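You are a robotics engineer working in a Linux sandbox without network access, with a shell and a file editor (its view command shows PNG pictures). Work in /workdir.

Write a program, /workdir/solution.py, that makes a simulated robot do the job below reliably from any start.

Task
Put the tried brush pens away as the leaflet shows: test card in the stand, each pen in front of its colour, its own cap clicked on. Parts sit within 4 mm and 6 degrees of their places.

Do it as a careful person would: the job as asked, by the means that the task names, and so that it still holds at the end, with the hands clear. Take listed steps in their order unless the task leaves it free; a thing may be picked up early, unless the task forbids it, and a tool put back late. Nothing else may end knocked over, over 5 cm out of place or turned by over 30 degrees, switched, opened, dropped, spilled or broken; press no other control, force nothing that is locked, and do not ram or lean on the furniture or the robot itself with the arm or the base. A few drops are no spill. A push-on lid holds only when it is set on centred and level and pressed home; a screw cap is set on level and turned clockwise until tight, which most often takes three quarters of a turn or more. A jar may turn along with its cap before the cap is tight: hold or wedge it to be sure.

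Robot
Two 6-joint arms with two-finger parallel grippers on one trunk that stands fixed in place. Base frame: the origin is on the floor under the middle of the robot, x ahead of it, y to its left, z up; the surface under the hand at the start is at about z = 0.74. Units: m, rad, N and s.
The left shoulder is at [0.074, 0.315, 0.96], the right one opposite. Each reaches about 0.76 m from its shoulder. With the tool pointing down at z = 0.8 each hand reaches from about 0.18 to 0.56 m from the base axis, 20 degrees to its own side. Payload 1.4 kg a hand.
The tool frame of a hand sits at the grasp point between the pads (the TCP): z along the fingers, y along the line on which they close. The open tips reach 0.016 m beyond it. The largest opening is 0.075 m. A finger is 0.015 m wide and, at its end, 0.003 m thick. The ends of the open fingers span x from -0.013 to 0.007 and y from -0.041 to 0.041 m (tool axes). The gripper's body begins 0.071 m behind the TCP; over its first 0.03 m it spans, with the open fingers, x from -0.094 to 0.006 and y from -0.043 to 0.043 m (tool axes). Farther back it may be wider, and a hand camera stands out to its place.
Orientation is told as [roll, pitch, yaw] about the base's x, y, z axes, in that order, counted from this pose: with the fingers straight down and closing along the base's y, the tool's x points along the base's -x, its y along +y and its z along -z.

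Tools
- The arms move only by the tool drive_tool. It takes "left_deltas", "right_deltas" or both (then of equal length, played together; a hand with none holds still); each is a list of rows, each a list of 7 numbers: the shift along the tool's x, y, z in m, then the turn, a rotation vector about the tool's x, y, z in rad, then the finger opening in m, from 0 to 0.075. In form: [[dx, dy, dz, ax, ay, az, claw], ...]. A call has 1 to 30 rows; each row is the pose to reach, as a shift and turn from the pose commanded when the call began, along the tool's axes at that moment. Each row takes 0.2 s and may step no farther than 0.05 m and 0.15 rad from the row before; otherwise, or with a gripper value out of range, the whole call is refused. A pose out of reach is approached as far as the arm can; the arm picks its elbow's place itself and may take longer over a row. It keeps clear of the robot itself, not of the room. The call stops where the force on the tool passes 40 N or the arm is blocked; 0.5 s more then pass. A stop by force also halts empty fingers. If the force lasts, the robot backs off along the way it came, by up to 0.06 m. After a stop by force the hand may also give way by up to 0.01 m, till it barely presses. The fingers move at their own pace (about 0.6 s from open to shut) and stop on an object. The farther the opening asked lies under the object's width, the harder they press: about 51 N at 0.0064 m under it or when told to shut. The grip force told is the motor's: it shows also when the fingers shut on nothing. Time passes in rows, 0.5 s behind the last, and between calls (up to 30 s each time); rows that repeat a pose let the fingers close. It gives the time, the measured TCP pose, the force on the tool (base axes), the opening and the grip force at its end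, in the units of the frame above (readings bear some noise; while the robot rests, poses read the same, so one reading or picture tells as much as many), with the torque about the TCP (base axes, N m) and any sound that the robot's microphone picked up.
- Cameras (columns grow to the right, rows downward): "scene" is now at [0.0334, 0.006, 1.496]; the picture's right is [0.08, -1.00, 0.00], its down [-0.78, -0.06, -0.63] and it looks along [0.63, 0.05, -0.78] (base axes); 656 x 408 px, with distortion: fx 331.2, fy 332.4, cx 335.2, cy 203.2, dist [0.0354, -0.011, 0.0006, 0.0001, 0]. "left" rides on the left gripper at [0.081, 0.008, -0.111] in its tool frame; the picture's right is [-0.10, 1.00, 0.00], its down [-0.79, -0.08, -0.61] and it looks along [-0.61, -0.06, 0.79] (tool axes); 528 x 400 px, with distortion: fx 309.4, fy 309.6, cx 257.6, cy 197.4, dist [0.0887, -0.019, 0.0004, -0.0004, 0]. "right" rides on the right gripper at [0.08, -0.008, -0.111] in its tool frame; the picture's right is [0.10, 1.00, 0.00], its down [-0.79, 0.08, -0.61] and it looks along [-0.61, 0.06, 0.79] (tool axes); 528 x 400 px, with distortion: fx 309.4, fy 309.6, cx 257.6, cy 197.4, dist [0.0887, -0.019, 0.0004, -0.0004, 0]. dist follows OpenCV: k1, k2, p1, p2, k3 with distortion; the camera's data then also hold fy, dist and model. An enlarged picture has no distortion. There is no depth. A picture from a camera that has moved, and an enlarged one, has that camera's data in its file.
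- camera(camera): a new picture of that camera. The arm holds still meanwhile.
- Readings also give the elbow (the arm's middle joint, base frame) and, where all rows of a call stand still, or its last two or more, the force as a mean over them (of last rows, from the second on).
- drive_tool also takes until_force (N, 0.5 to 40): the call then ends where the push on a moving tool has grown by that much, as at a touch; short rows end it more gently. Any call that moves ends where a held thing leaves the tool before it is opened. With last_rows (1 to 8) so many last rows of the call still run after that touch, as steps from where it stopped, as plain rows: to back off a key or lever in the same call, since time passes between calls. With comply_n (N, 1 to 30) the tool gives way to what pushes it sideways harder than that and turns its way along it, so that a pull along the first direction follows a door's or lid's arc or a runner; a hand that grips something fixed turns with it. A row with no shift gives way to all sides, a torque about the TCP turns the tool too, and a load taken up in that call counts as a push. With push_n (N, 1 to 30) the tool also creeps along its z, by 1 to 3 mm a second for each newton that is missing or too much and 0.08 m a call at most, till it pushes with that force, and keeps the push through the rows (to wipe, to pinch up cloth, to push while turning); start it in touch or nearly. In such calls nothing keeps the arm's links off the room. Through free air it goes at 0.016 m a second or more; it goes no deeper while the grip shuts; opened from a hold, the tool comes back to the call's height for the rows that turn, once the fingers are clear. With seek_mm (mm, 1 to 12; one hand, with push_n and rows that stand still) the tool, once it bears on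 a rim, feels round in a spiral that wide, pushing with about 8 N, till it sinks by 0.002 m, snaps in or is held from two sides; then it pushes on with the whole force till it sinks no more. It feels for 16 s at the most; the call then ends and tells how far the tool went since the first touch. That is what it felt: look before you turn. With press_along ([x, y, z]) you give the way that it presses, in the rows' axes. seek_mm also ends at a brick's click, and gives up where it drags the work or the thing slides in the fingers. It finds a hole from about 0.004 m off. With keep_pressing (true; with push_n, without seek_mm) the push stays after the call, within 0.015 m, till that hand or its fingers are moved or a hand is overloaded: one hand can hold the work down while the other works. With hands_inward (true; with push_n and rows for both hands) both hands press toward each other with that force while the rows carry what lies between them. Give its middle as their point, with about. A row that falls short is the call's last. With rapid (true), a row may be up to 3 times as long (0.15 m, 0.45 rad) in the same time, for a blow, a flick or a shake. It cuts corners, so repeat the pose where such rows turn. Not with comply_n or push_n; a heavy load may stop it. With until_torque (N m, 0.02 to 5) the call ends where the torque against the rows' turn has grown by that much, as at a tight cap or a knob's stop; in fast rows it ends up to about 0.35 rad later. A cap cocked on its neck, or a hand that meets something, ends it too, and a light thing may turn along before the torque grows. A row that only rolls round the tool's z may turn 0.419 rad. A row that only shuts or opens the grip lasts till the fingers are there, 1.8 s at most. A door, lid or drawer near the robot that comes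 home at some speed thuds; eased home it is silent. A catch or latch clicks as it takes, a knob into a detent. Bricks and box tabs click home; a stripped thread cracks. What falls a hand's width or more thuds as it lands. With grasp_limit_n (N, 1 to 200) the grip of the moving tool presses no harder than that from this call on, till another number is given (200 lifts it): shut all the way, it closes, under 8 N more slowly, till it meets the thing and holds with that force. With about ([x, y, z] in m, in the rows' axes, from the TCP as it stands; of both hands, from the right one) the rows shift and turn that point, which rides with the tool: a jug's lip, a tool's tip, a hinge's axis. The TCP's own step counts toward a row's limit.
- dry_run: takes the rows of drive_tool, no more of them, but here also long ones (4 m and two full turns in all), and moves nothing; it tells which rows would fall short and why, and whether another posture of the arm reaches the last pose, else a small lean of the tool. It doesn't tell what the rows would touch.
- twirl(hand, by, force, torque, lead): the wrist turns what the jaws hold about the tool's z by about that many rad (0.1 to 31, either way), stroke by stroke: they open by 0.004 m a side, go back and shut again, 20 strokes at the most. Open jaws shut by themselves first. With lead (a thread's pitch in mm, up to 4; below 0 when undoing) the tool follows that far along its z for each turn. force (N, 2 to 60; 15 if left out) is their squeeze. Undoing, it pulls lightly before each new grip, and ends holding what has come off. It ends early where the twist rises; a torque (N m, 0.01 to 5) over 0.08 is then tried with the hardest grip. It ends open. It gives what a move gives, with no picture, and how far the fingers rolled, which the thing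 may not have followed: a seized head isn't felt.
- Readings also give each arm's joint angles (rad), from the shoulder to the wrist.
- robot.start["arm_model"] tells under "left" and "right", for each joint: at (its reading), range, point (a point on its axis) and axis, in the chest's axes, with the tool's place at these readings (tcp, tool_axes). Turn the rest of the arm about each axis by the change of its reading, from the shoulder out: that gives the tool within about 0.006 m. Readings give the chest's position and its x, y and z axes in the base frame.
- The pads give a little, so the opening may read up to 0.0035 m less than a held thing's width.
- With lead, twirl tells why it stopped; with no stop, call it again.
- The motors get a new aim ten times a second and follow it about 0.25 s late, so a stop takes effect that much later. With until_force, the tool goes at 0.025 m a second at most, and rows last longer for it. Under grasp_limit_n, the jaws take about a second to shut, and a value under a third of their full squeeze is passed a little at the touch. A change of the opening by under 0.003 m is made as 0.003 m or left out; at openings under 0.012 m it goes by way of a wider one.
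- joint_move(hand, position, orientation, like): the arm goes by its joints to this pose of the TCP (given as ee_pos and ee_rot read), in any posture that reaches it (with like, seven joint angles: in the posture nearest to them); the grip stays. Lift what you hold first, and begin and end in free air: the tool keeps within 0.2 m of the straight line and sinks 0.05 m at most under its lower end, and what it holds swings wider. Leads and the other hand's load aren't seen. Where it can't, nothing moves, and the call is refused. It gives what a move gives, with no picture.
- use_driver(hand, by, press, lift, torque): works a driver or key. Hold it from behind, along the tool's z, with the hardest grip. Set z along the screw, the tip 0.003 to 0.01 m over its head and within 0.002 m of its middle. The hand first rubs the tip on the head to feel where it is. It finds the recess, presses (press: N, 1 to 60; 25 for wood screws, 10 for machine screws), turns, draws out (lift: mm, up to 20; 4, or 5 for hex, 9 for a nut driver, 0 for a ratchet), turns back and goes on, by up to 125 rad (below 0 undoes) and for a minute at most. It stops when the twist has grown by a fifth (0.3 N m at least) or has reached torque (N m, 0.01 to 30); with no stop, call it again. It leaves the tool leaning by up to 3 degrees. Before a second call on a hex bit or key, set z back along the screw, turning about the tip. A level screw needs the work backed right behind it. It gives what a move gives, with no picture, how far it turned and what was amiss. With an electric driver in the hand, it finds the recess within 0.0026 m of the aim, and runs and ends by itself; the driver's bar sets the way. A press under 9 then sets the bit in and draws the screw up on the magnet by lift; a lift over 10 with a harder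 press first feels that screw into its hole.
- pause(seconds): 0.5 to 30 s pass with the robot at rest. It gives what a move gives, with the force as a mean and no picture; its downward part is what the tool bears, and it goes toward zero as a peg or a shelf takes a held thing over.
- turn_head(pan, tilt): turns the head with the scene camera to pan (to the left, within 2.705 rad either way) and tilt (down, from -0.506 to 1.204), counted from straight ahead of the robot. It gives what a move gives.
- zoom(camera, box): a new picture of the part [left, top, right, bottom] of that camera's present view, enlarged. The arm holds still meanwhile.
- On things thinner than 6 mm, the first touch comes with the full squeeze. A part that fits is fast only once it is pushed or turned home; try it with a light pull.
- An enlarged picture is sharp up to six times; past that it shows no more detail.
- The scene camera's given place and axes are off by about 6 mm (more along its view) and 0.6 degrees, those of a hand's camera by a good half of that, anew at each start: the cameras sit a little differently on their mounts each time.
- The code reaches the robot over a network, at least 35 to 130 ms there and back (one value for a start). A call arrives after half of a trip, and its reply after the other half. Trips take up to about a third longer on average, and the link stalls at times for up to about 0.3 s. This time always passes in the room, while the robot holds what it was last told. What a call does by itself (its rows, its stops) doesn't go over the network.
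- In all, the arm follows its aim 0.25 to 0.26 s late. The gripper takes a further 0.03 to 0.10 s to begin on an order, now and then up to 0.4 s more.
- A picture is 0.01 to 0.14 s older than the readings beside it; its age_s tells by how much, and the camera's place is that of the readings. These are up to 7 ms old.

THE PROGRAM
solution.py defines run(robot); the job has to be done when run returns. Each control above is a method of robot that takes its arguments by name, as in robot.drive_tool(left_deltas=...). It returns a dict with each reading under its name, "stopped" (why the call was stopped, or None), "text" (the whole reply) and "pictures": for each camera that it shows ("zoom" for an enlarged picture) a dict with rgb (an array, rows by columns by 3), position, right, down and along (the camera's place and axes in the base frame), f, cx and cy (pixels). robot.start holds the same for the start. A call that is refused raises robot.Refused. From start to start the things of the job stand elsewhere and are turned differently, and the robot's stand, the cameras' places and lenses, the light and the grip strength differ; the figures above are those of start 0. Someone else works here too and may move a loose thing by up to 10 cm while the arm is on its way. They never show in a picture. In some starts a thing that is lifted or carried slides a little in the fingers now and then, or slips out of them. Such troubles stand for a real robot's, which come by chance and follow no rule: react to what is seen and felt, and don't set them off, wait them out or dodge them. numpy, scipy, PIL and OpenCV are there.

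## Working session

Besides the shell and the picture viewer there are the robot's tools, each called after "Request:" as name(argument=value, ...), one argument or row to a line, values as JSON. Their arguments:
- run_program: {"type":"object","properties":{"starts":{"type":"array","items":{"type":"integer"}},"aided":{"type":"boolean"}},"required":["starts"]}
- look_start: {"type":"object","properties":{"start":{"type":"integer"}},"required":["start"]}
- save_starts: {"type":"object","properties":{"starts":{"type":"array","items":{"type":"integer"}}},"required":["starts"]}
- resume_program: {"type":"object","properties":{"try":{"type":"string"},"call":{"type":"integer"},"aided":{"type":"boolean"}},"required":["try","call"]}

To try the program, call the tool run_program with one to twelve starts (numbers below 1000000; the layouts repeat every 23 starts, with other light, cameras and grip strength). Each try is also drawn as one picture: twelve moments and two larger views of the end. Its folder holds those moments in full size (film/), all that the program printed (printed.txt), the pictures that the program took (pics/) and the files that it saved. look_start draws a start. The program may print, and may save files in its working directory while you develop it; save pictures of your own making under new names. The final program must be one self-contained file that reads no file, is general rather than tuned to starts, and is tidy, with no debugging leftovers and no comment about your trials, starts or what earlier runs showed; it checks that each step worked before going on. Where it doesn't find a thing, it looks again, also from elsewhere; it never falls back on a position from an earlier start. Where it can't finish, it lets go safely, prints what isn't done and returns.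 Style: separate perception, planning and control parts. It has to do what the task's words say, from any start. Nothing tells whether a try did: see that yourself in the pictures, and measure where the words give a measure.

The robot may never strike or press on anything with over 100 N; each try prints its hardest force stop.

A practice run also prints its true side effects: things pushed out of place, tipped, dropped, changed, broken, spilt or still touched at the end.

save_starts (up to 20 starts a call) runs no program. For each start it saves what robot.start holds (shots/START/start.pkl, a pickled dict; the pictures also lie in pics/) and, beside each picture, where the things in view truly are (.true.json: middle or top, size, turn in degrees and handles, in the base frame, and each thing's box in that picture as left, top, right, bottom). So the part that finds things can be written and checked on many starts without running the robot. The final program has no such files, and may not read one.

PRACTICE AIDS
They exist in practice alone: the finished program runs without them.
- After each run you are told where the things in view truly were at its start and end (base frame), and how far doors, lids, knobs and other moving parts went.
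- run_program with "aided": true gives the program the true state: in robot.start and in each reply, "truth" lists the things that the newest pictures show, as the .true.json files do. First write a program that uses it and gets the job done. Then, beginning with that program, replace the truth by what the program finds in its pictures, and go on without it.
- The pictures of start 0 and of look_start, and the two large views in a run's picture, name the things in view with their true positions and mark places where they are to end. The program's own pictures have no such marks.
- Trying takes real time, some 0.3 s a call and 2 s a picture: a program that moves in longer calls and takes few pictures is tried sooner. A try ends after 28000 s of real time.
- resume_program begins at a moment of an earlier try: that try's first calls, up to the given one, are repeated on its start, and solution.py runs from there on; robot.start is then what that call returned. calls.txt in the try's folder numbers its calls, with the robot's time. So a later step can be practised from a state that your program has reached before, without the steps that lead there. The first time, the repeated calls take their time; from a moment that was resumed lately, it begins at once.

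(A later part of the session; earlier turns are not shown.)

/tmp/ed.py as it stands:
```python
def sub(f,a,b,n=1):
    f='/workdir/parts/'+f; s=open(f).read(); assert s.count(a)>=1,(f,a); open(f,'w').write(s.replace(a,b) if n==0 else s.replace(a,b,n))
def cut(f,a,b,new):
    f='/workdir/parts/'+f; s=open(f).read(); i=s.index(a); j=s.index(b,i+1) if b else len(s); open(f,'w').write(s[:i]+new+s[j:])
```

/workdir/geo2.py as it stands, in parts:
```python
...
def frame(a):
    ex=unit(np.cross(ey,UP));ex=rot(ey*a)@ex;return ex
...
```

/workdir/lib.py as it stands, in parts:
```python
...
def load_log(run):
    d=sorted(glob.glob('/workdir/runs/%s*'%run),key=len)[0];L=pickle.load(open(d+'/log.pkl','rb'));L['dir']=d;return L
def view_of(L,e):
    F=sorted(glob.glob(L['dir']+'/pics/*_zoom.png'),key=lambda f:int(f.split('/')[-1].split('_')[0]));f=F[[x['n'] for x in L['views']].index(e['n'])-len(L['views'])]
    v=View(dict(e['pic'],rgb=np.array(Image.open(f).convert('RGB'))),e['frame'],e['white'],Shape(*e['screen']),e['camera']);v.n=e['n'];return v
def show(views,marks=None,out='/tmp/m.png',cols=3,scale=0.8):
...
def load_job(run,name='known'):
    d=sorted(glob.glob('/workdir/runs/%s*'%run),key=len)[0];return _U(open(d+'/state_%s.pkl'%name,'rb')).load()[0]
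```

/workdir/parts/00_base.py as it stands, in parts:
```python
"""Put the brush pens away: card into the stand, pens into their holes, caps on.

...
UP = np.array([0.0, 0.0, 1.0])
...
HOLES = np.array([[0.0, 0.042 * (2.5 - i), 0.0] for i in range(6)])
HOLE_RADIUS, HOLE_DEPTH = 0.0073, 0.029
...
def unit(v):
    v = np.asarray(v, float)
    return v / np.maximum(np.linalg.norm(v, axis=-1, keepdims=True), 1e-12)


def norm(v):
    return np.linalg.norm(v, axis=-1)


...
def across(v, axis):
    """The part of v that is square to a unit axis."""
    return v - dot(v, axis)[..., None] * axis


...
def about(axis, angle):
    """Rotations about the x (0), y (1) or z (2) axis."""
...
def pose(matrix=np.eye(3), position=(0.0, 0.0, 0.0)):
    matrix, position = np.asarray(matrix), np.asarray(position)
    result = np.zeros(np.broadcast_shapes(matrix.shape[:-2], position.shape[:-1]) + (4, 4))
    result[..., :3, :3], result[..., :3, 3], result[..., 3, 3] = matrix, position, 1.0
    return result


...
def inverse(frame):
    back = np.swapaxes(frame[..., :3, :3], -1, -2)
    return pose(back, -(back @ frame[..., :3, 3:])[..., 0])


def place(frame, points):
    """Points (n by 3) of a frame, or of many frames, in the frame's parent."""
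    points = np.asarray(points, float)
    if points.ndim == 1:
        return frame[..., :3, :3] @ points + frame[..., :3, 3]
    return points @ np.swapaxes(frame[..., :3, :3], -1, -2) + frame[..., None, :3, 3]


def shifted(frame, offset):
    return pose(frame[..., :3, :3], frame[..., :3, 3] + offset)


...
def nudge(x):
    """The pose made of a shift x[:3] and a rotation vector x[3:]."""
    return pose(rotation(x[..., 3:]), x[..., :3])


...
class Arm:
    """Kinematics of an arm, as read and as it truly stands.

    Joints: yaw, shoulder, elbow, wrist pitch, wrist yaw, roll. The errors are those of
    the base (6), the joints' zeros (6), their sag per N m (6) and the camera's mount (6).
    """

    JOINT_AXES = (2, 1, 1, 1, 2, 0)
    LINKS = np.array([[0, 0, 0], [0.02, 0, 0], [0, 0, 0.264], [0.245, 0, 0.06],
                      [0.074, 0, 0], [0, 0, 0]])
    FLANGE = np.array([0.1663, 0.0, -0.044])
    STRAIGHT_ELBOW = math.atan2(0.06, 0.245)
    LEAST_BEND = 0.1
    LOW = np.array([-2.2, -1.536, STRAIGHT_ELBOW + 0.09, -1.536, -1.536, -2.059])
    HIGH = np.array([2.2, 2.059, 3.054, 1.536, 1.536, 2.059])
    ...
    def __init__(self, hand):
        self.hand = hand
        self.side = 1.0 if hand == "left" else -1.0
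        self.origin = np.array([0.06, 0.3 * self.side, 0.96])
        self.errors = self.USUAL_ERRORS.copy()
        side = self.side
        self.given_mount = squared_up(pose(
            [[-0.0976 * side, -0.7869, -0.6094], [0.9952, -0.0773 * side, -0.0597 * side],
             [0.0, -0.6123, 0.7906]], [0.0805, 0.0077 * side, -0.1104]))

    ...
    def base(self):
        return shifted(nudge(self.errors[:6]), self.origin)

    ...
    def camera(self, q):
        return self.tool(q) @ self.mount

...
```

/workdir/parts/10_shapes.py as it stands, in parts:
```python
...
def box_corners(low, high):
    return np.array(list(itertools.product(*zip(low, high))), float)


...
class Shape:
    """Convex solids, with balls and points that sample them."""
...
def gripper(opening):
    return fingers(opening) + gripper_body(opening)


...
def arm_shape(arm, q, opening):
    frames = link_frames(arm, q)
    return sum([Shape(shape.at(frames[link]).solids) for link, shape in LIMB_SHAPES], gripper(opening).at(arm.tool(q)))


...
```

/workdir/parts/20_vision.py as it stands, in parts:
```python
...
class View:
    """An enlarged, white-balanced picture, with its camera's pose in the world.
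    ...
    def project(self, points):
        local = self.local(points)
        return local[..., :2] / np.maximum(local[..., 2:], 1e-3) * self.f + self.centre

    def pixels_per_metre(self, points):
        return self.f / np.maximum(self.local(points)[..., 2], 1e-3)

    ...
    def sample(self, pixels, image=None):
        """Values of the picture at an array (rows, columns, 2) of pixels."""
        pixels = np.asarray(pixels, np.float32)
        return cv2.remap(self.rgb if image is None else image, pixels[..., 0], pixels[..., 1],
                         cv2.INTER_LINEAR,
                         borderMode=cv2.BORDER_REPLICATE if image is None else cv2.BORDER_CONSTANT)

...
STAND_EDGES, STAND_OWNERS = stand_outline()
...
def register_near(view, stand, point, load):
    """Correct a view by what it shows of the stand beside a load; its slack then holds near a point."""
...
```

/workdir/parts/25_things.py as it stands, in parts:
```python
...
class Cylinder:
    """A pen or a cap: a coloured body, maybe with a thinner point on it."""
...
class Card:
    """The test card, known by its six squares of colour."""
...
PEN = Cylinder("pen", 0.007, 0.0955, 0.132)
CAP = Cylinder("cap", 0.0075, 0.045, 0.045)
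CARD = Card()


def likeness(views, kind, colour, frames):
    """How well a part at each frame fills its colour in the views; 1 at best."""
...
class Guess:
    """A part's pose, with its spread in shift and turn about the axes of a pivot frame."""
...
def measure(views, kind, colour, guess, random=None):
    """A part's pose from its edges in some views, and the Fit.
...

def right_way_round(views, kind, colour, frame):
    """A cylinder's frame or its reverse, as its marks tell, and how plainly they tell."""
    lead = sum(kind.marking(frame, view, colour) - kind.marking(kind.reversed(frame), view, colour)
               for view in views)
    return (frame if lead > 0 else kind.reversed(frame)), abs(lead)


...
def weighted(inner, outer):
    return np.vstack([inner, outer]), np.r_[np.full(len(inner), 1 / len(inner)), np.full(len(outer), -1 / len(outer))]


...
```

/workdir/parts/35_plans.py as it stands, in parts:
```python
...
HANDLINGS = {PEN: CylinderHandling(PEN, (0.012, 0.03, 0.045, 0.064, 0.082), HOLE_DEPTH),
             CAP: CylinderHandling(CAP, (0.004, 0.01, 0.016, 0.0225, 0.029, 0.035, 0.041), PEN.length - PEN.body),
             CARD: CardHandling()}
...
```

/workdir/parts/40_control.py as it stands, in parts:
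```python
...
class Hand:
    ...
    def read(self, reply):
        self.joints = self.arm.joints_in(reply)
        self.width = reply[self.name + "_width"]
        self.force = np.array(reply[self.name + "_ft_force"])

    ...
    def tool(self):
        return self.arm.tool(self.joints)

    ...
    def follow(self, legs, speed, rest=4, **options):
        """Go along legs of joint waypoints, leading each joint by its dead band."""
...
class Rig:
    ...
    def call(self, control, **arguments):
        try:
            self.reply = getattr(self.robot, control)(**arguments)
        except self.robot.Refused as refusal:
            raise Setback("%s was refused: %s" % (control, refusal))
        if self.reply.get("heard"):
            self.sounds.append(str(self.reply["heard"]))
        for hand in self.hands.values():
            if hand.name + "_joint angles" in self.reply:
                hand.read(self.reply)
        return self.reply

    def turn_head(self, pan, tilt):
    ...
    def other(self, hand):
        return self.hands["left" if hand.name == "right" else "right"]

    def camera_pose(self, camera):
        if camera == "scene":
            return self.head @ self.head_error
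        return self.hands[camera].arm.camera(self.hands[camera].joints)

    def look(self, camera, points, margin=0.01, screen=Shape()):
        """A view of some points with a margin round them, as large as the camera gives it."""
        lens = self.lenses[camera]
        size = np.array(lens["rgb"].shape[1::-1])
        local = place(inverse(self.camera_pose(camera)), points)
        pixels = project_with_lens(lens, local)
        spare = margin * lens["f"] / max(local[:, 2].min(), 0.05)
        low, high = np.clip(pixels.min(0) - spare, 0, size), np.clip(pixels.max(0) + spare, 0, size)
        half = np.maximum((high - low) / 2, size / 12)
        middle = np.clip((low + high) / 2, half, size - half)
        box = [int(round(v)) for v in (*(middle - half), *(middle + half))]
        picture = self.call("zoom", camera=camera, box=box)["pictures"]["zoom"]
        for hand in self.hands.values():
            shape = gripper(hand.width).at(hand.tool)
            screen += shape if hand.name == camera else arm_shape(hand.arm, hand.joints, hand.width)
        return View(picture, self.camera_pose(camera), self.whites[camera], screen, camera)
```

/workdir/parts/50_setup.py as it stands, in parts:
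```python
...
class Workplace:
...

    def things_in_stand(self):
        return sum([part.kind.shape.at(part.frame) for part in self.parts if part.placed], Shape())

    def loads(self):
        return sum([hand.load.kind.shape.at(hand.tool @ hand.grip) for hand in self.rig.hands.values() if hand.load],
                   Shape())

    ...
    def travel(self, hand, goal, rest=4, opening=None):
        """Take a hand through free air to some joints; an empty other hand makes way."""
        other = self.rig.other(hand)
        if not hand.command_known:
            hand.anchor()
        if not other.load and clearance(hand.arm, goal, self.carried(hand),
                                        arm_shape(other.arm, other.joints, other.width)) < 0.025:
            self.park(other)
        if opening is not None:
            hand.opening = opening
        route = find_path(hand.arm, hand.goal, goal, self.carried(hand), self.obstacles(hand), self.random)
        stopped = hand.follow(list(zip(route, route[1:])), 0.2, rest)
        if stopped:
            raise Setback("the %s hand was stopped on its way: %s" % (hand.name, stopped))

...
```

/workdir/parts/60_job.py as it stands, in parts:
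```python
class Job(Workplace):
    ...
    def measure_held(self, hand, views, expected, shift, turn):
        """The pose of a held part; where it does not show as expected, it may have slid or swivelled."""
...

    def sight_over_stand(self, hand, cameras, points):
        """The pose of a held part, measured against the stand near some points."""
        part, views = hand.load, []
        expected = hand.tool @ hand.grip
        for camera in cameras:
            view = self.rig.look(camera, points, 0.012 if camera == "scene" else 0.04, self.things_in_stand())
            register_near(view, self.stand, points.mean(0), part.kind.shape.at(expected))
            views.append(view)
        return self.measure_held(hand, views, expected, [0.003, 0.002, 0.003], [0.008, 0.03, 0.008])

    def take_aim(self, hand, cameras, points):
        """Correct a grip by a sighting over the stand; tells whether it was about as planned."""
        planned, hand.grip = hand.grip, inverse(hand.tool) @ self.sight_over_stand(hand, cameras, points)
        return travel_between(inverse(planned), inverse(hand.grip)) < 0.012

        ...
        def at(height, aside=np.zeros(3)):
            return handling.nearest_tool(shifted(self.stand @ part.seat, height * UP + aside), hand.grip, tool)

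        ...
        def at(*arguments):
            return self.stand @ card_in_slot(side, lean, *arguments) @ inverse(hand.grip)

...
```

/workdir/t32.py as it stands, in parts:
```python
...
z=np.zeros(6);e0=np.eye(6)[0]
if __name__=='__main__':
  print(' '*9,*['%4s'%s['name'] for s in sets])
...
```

```bash
cd /workdir; p(){ awk -v a=$2 -v b=$3 '{n=substr($1,2)+0} n>=a&&n<=b' runs/024_start$1/notes.txt | grep "sight\|down\|deep\|press\|SETB\|mount" | sed 's/  */ /g; s/\[ /[/g; s/ [0-9]*s / /' | cut -c1-125; }; p 480 528 625 | head -24; echo; p 480 855 960 | head -14; echo; p 463 515 625 | head -14; echo; p 463 645 720 | head -10
```

```text
#534 sight l1.5:40/49 s0.5:1/26 r2.0:31/36 2 [0.6 -0.7 -1.9 -0.5 15.4 1. ] err[-12 -16 6] tilt 1.0/0
#537 down [-2.1 -0.1 -3.7] [-0.5 0.1 -1.3] [-2.9 0. -0.8]
#538 deep 4.1 [4. 0.6 0.5]
#539 press 10 [0.2 1.9 13. ] [] ([0.637, 0.09, 0.871], 2)
#540 press 16 [0.7 2.1 19.3] [] ([0.638, 0.09, 0.87], 2)
#541 press 21 [-0.3 3.1 22.7] [] ([0.637, 0.09, 0.87], 3)
#542 press 26 [-0.9 1.9 24.5] [] ([0.636, 0.09, 0.87], 2)
#543 press 31 [2.5 1.8 30.7] [] ([0.635, 0.091, 0.87], 2)
#550 sight l1.8:34/49 s0.5:0/25 r2.0:23/36 2 [0.5 -0.1 -0.3 -0.2 -4.2 0.4] err[-10 -13 6] tilt 0.9/2
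#553 down [-1.8 1. -3.5] [-3.3 0.2 -5.7] [-4.7 1.3 0. ]
#559 sight l1.8:38/48 s0.5:2/26 r2.0:22/36 2 [-0.3 -0.7 0.7 0. -1.1 -0. ] err[-10 -15 7] tilt 1.9/2
#561 down [-0. -0.3 1. ] [-0.7 -0.5 -0.8] [-0.8 0.9 -0.8]
#562 deep 3.2 [4.3 0.3 0.1]
#563 press 10 [-4.2 0.4 0.8] [] ([0.624, 0.105, 0.842], 5)
#564 press 16 [2.5 -0.3 -0.1] [] ([0.613, 0.113, 0.821], 10)
#565 press 21 [-4.5 0.4 -0.9] [] ([0.605, 0.119, 0.81], 13)
#566 press 26 [-4.2 1.1 0.3] [] ([0.594, 0.126, 0.795], 17)
#567 press 31 [-4.8 0.8 0.5] [] ([0.584, 0.134, 0.784], 21)
#574 sight l1.5:44/48 s0.5:1/24 r2.0:24/32 1 [-1.1 1.1 0.1 -0.5 13.4 0.7] err[-11 -16 5] tilt 2.2/1
#577 down [-1.7 0.6 -3.8] [-2.6 -2.1 -3.9] [-0.1 0.1 0.4]
#578 deep 4.3 [0.8 -0.3 0. ]
#579 press 10 [-2.4 0.8 10.7] [] ([0.639, 0.092, 0.87], 3)
#580 press 16 [-1.4 2. 18.9] [] ([0.64, 0.092, 0.87], 3)
#581 press 21 [-1.1 1.5 21.7] [] ([0.64, 0.092, 0.87], 3)

#868 mount right 0.23 phi-135 s29
#879 sight r1.8:27/31 s0.6:2/6 l1.7:20/26 1 [-0.4 -0.5 1.4 0.1 -10.7 -0.1] err[-3 4 2] tilt 0.6/1
#882 down [-0.4 0.6 0.9] [-17.9 -2.7 -23.2] [-1.1 0.1 13. ]
#890 sight r1.8:28/33 s0.6:0/0 l1.7:22/24 1 [0.4 -0. -1.2 0.1 8. -0. ] err[1 1 1] tilt 4.5/5
#892 down [-0.9 -0.6 -1.3] [-17. -3.6 -23.6] [-5.3 -2.7 9.3]
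#900 sight r1.8:28/33 s0.6:0/0 l1.7:22/24 1 [-0.5 -0. -0.1 -0.1 3.2 0.1] err[0 1 0] tilt 4.9/5
#903 down [-0.5 0.3 -0. ] [-8.8 1. -12.7] [-3.5 -2.3 3.6]
#911 sight r1.8:28/31 s0.6:0/0 l0.7:21/23 1 [-2.4 0.6 0.8 -0.3 -20. 0.2] err[0 0 1] tilt 4.3/4
#913 down [-1.4 -0.6 0.2] [-9.4 0.6 -13.3] [-3.6 -3.3 4.2]
#921 sight r1.8:19/27 s0.6:0/0 l0.7:20/23 1 [-1.5 0.1 -0.2 -0. 9.9 -0. ] err[0 4 8] tilt 1.7/1
#923 down [-1.5 0.1 -1.3] [-6.4 -0.1 -13.3] [-0.7 0.2 10.3]
#931 sight r1.8:19/27 s0.5:0/0 l0.7:20/23 1 [2.9 0.4 -2.2 -0.1 10.4 0. ] err[1 0 2] tilt 2.6/3
#934 down [-0.3 0.1 -0.8] [-15.1 -0.9 -24.9] [-3.2 0.7 13.9]
#942 sight r1.8:28/32 s0.6:0/0 l0.7:22/24 1 [-0. -0.4 1.4 -0. -4.4 0.1] err[1 1 1] tilt 5.6/6

#541 mount right 0.00 phi-135 s83
#549 sight r1.4:47/72 s0.4:32/49 l0.5:66/77 1 [-2.9 1.8 -3.2 -1.1 3.9 0.8] err[-6 1 4] tilt 0.5/0
#551 down [1.3 1. -0.4] [-10. -1.3 -11. ] [-4.8 -2.2 6.9]
#559 sight r1.4:48/73 s0.4:30/30 l0.6:26/38 1 [-3.1 -1.6 3. -0.1 -2.1 0.5] err[-2 0 4] tilt 2.8/3
#561 down [-0.2 -1.2 0.9] [-8.1 -3. -11.1] [-4.2 -2.6 6.8]
#569 sight r0.5:54/71 s0.4:21/27 l0.4:26/75 2 [1.6 -0.7 -3.3 -0. 6.3 0.2] err[-6 0 6] tilt 2.0/3
#571 down [-0.5 -0.9 -0. ] [-8.3 -2.2 -11.4] [-4.4 -0.9 8.3]
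#579 sight r0.5:50/73 s0.4:27/38 l0.4:31/49 1 [1.6 1.3 0.9 2.6 0.1 -2.9] err[-6 0 4] tilt 1.8/2
#581 down [-0.9 -1.4 1.1] [-7.9 -3.4 -10.4] [-2.7 -0.5 8.8]
#589 sight r1.4:51/71 s0.4:33/47 l0.4:32/58 2 [1. 0.5 0.1 -2.6 3. 2.6] err[-7 1 3] tilt 1.8/2
#591 down [-1.5 -0.9 -0.2] [-8.7 -2.1 -10.2] [-4.5 -1.7 5.5]
#599 sight r1.8:57/75 s0.4:22/24 l0.3:33/37 1 [-4.1 -2.2 6.2 1. -4.6 -0.6] err[1 0 2] tilt 2.2/2
#602 down [0.1 0.5 1.2] [-0.5 1.9 -5.7] [-4. -0.7 11.7]
#610 sight r0.4:47/70 s0.4:17/30 l0.4:59/75 2 [1.5 1.9 -8.6 -1.2 9. 0.6] err[-7 0 6] tilt 0.6/1

#652 sight l1.8:31/52 s0.6:7/38 r2.3:37/46 2 [6.8 3.7 -4.6 -0.1 2.3 -0.4] err[-1 12 2] tilt 0.4/0
#654 down [-0.6 0.4 0. ] [-3.4 1.2 -6.2] [-2.2 0.1 0.1]
#660 sight l1.8:14/66 s0.6:27/55 r2.2:36/53 2 [14.1 -5.2 -10. 2.7 13.8 -3.2] err[-7 0 1] tilt 0.8/1
#660 mount left 0.00 phi-134 s46
#669 sight l1.5:24/50 s0.5:28/39 r1.5:39/48 2 [-17. 0.5 20.7 -0.6 -20.3 0.8] err[9 1 -3] tilt 0.9/1
#669 mount left 0.40 phi-135 s48
#678 sight l1.8:12/66 s0.6:36/66 r2.3:28/66 2 [22.4 -4.6 -13.1 -0.1 19. 0.9] err[-7 -1 -10] tilt 1.2/1
#678 mount left 0.01 phi-134 s55
#684 sight l1.8:39/46 s0.6:0/0 r2.1:39/41 2 [-24.5 3.8 5. -1.7 -10.2 3.2] err[1 3 1] tilt 0.5/1
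#684 mount left 0.61 phi-134 s41
```

```bash
cd /workdir; awk '{n=substr($1,2)+0} n>=470&&n<=640' runs/024_start480/notes.txt | grep "stand\|DONE\|SETB\|mount\|left (" | sed 's/  */ /g; s/\[ /[/g; s/ [0-9]*s / /' | cut -c1-100 | head -30
cat > a.py <<'EOF'
from lib import *
import re
L=load_log('024_start480')
last=None
for c in L['calls']:
    for x in c['r'].get('truth') or []:
        if x['name']=='pink pen stand':
            k=(x['centre'],x.get('turn',x.get('yaw')))
            if k!=last and 400<c['n']<700: print(c['n'],k)
            last=k
print(x.keys())
st=max(n for n in [int(re.findall(r'state_(\d+)',f)[0]) for f in glob.glob(L['dir']+'/state_*.pkl')] if n<534);job=load_job('024_start480',str(st))
V=[view_of(L,e) for e in L['views'] if 531<=e['n']<=534 or 548<=e['n']<=550]
show(V,lambda k,v:[(place(job.stand,STAND_EDGES[0]),(0,255,0))],cols=4,scale=0.7)
EOF
OMP_NUM_THREADS=1 python3 a.py
```

```text
#496 mount right 0.00 phi-135 s82
#501 stand False
#510 left ([0.632, -0.125, 0.817], 0)
#510 DONE purple pen True ([0.632, -0.125, 0.817], 0)
#513 stand [-0. -0. 0.1]
#527 mount left 0.54 phi-119 s41
#531 stand [-0.1 0.1 -0.8]
#547 stand [0. -0. 0.2]
#556 stand [0. -0. 0.1]
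#571 stand [-0. 0. -0.3]
#587 stand [0. -0. 0.2]
#605 stand False
#621 stand [0. -0. 0.]
#638 stand False
dict_keys(['name', 'centre', 'size', 'yaw', 'tilt', 'foot_top_z'])
```

View /tmp/m.png

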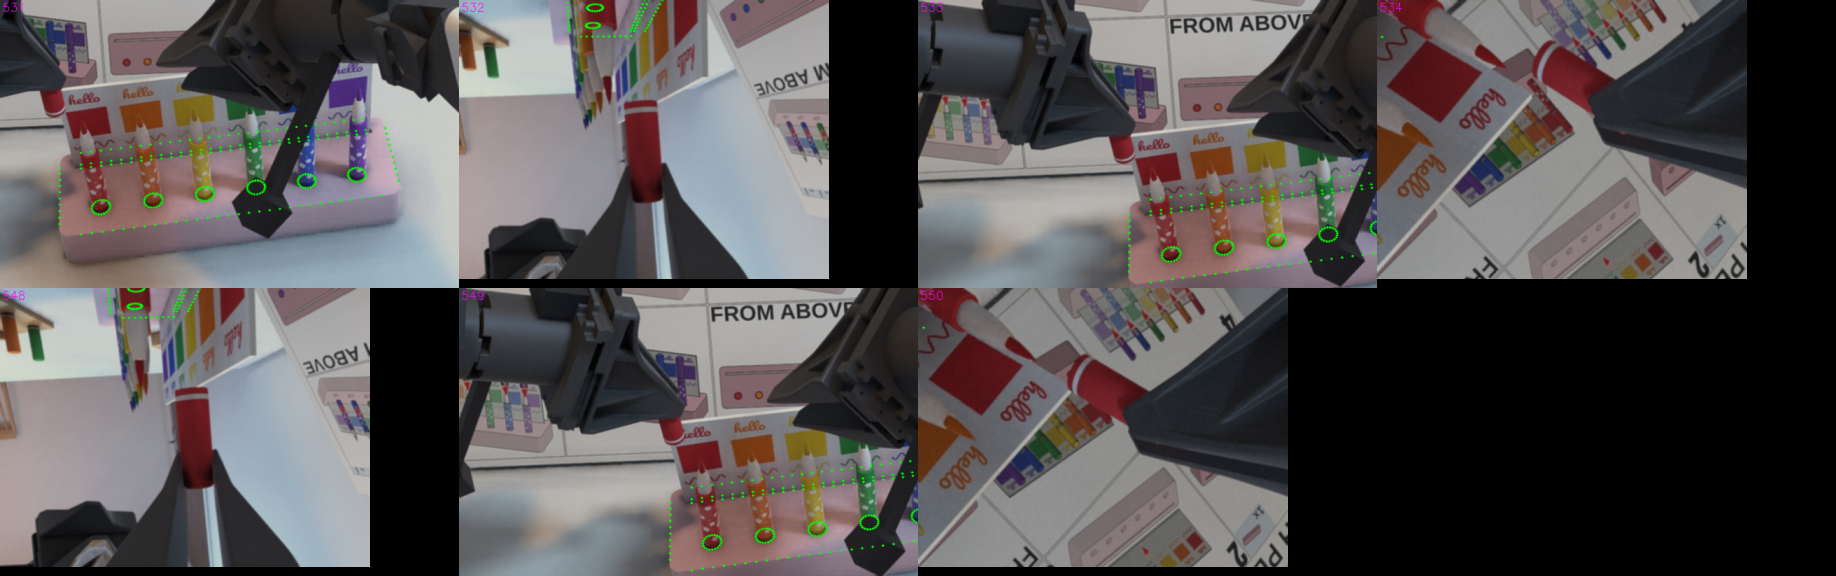

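```bash
cd /workdir; cat > p.py <<'EOF'
from ed import *
sub('00_base.py','''    the base (6), the joints' zeros (6), their sag per N m (6) and the camera's mount (6).
''','''    the base (6), the joints' zeros (6), their sag per N m (6) and the camera's mount (6).
    The drift is a shift, from play in the joints, that holds only near one posture.
''')
sub('00_base.py','''        self.errors = self.USUAL_ERRORS.copy()
''','''        self.errors, self.drift = self.USUAL_ERRORS.copy(), np.zeros(3)
''')
sub('00_base.py',"shifted(nudge(self.errors[:6]), self.origin)","shifted(nudge(self.errors[:6]), self.origin + self.drift)")
sub('40_control.py','''        for hand in self.hands.values():
            shape = gripper(hand.width).at(hand.tool)
            screen += shape if hand.name == camera else arm_shape(hand.arm, hand.joints, hand.width)
        return View(picture, self.camera_pose(camera), self.whites[camera], screen, camera)
''','''        return View(picture, self.camera_pose(camera), self.whites[camera], screen + self.arms_before(camera), camera)
''')
sub('40_control.py','''    def look(self, camera''','''    def arms_before(self, camera):
        """The shape of the robot's parts that may hide things from a camera."""
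        return sum([gripper(hand.width).at(hand.tool) if hand.name == camera
                    else arm_shape(hand.arm, hand.joints, hand.width) for hand in self.hands.values()], Shape())

    def look(self, camera''')
sub('50_setup.py','''        stopped = hand.follow(list(zip(route, route[1:])), 0.2, rest)
''','''        stopped = hand.follow(list(zip(route, route[1:])), 0.2, rest)
        hand.arm.drift = np.zeros(3)
''')
sub('25_things.py','''CARD = Card()
''','''CARD = Card()
SEATED_PEN = Cylinder("pen", PEN.radius, PEN.body - HOLE_DEPTH, PEN.length - HOLE_DEPTH)
''')
sub('25_things.py','''def right_way_round(''','''def landmark_score(view, stand, contents, shifts):
    """How well the stand's empty holes, and the pens and card in it, show if they are shifted."""
    grey = view.rgb.mean(-1)
    size = 2 * int(np.clip(0.012 * view.pixels_per_metre(stand[:3, 3]), 2, 50)) + 1
    dark = np.clip(3 - 3.5 * grey / cv2.morphologyEx(grey + 0.01, cv2.MORPH_CLOSE, np.ones((size, size))), 0, 1)
    ring = about(2, np.arange(10) * math.pi / 5)[:, 0]
    points, weights = weighted(0.75 * HOLE_RADIUS * ring, 1.4 * HOLE_RADIUS * ring)
    score = np.zeros(len(shifts))
    for hole in place(stand, HOLES):
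        frames = pose(position=hole + shifts)
        pen = next((part for part in contents if part.kind is PEN and norm(part.frame[:2, 3] - hole[:2]) < 0.01), None)
        score += (likeness([view], SEATED_PEN, pen.colour, frames) if pen
                  else view.sample(view.project(place(frames, points)), dark) @ weights)
    for part in contents:
        if part.kind is CARD:
            score += 3 * likeness([view], CARD, "any", shifted(part.frame, shifts))
    return score


def likely_drifts(arm, point):
    """Shifts by which a point of an arm may be off, none first, and how unlikely each is.

    The arm's first joint, which bears no weight, has the most play.
    """
    outward = unit(across(point - arm.origin, UP))
    steps = np.array(list(itertools.product(range(-13, 14), range(-6, 7), range(-6, 7)))) * 0.0018
    doubts = 0.04 * norm(steps / [0.01, 0.004, 0.004]) ** 2
    kept = np.argsort(doubts)[:3000]
    return steps[kept] @ np.array([np.cross(UP, outward), outward, UP]), doubts[kept]


def register_on_pen(view, pen, screen):
    """Correct a view sideways by a pen that stands in its hole."""
    kept, view.screen, view.slack = view.screen, screen, view.slack + 0.0005
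    fit = measure([view], PEN, pen.colour, Guess(pen.frame, pen.frame, 0.0001, 0.001))[1]
    view.screen = kept
    if fit.count >= 15 and fit.support > 0.5:
        view.frame = shifted(view.frame, -view.frame[:3, :2] @ fit.x[6:8])
        view.slack = 0.0003 + math.sqrt(np.trace(fit.covariance[6:8, 6:8]) / 2)


def right_way_round(''')
sub('50_setup.py','''    def things_in_stand(self):
        return sum([part.kind.shape.at(part.frame) for part in self.parts if part.placed], Shape())
''','''    def things_in_stand(self, without=None):
        return sum([part.kind.shape.at(part.frame) for part in self.parts if part.placed and part is not without],
                   Shape())
''')
cut('60_job.py','    def sight_over_stand','    def take_aim','''    def find_drift(self, hand, views):
        """Correct an arm that is plainly off, by what its camera and the others show of it."""
        contents = [part for part in self.parts if part.placed]
        shifts, doubts = likely_drifts(hand.arm, hand.tool[:3, 3])
        score = -doubts
        for view in views:
            if view.camera == hand.name:
                score += landmark_score(view, self.stand, contents, -shifts)
            elif hand.load:
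                score += likeness([view], hand.load.kind, hand.load.colour, shifted(hand.tool @ hand.grip, shifts))
        note('  drift', hand.name, mm(shifts[score.argmax()]), '%.2f %.2f' % (score[0], score.max()))  #D
        if score.max() > score[0] + 0.2:
            hand.arm.drift = hand.arm.drift + shifts[score.argmax()]
        for view in views:
            view.frame = self.rig.camera_pose(view.camera)
            view.screen = self.things_in_stand() + self.rig.arms_before(view.camera)

    def sight_over_stand(self, hand, cameras, points):
        """The pose of a held part, measured against the stand near some points; a cap's against its pen."""
        part, watcher = hand.load, self.rig.other(hand)
        views = [self.rig.look(camera, points, 0.02 if camera == "scene" else 0.04) for camera in cameras]
        for moving in [watcher, hand] if watcher.name in cameras else [hand]:
            self.find_drift(moving, views)
        expected = hand.tool @ hand.grip
        for view in views:
            register_near(view, self.stand, points.mean(0), self.loads())
            if part.kind is CAP:
                pen = self.pens[self.caps.index(part)]
                register_on_pen(view, pen, self.things_in_stand(pen) + self.furniture["stand"] + self.loads()
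                                + self.rig.arms_before(view.camera))
        return self.measure_held(hand, views, expected, [0.003, 0.002, 0.003], [0.008, 0.03, 0.008])

''')
EOF
python3 p.py
cat > t34.py <<'EOF'
from lib import *
import re,traceback
mm=lambda v:(np.asarray(v)*1e3).round(1)
NOTE=[]
def note(*a): NOTE.append(' '.join(map(str,a)))
def desc(*a): return ''
def off(*a): return ''
def cases(run):
    L=load_log(run);notes=open(L['dir']+'/notes.txt').read().split('\n')
    st=sorted(int(re.findall(r'state_(\d+)',f)[0]) for f in glob.glob(L['dir']+'/state_*.pkl'))
    first=True
    def truth(n,name):
        out=None
        for c in L['calls'][:n]:
            for x in c['r'].get('truth') or []:
                if x['name']==name: out=x
        return out
    for l in notes:
        if ' grip ' in l: first=True
        if ' sight ' not in l: continue
        n=int(l.split()[0][1:]);k=len(re.findall(r'[lrs]\d\.\d:',l));es=[e for e in L['views'] if n-k<e['n']<=n]
        (h,(name,grip)),=es[0]['loads'].items()
        if first: g0=grip
        s=max(x for x in st if x<n);S0,S1=truth(s,'pink pen stand'),truth(n,'pink pen stand')
        if norm(np.subtract(S0['centre'],S1['centre']))<0.0011 and name!='card':
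            yield dict(L=L,run=run,n=n,es=es,h=h,name=name,grip=g0,state=s,first=first,S=S1,T=truth(n,name.replace(' pen',' brush pen').replace(' cap',' pen cap')),old=np.array(re.findall(r'err\[(.*?)\]',l)[0].split(),float))
        first=False
def replay(c):
    job=load_job(c['run'],str(c['state']));e=c['es'][0];rig=job.rig
    for h in rig.hands.values(): h.joints,h.width,h.arm.drift=e['joints'][h.name],e['widths'][h.name],np.zeros(3)
    hand=rig.hands[c['h']];part=[p for p in job.parts if p.name==c['name']][0];part.frame=None;hand.load,hand.grip=part,c['grip']
    V={x['camera']:view_of(c['L'],x) for x in c['es']};rig.look=lambda cam,*a:V[cam]
    pts=place(job.stand@part.seat,box_corners([-0.008,-0.008,0.002],[0.008,0.008,0.045]))+HANDLINGS[part.kind].entry*UP
    NOTE.clear()
    try: f=job.sight_over_stand(hand,list(V),pts)
    except Setback: f=hand.tool@hand.grip;NOTE.append('FAIL')
    W=pose(about(2,np.radians(c['S']['yaw'])),c['S']['centre'])@pose(position=[-0.0178,0,0.02])@inverse(job.stand)
    return job,list(V.values()),f,(place(W@f,[0,0,part.kind.length/2])-c['T']['centre'])*1e3
if __name__=='__main__':
  R=[]
  for r in sys.argv[1:]:
    for c in cases('024_start'+r):
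        job,V,f,e=replay(c);R.append((norm(c['old'][:2]),norm(e[:2]),'cap' in c['name'],c['first']))
        if norm(e[:2])>2.6 or 'FAIL' in NOTE: print(r,c['n'],c['name'],c['old'].astype(int),e.round().astype(int),re.sub(r' +',' ',' |'.join(NOTE)).replace('drift ','').replace('[ ','[')[:170])
  R=np.array(R)
  for cap in (0,1):
    for first in (1,0):
        x=R[(R[:,2]==cap)&(R[:,3]==first)]
        if len(x): print('cap' if cap else 'pen','first' if first else 'later',len(x),'old',np.percentile(x[:,0],[50,80,95]).round(1),'new',np.percentile(x[:,1],[50,80,95]).round(1))
EOF
time OMP_NUM_THREADS=1 python3 t34.py 480 463 477 475
```

```text
Traceback (most recent call last):
  File "/workdir/t34.py", line 43, in <module>
    job,V,f,e=replay(c);R.append((norm(c['old'][:2]),norm(e[:2]),'cap' in c['name'],c['first']))
              ~~~~~~^^^
  File "/workdir/t34.py", line 35, in replay
    try: f=job.sight_over_stand(hand,list(V),pts)
           ~~~~~~~~~~~~~~~~~~~~^^^^^^^^^^^^^^^^^^
  File "/workdir/parts/60_job.py", line 136, in sight_over_stand
    self.find_drift(moving, views)
    ~~~~~~~~~~~~~~~^^^^^^^^^^^^^^^
  File "/workdir/parts/60_job.py", line 124, in find_drift
    note('  drift', hand.name, mm(shifts[score.argmax()]), '%.2f %.2f' % (score[0], score.max()))  #D
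    ^^^^
NameError: name 'note' is not defined. Did you mean: 'None'?

real	0m1.836s
user	0m0.888s
sys	0m0.135s
```

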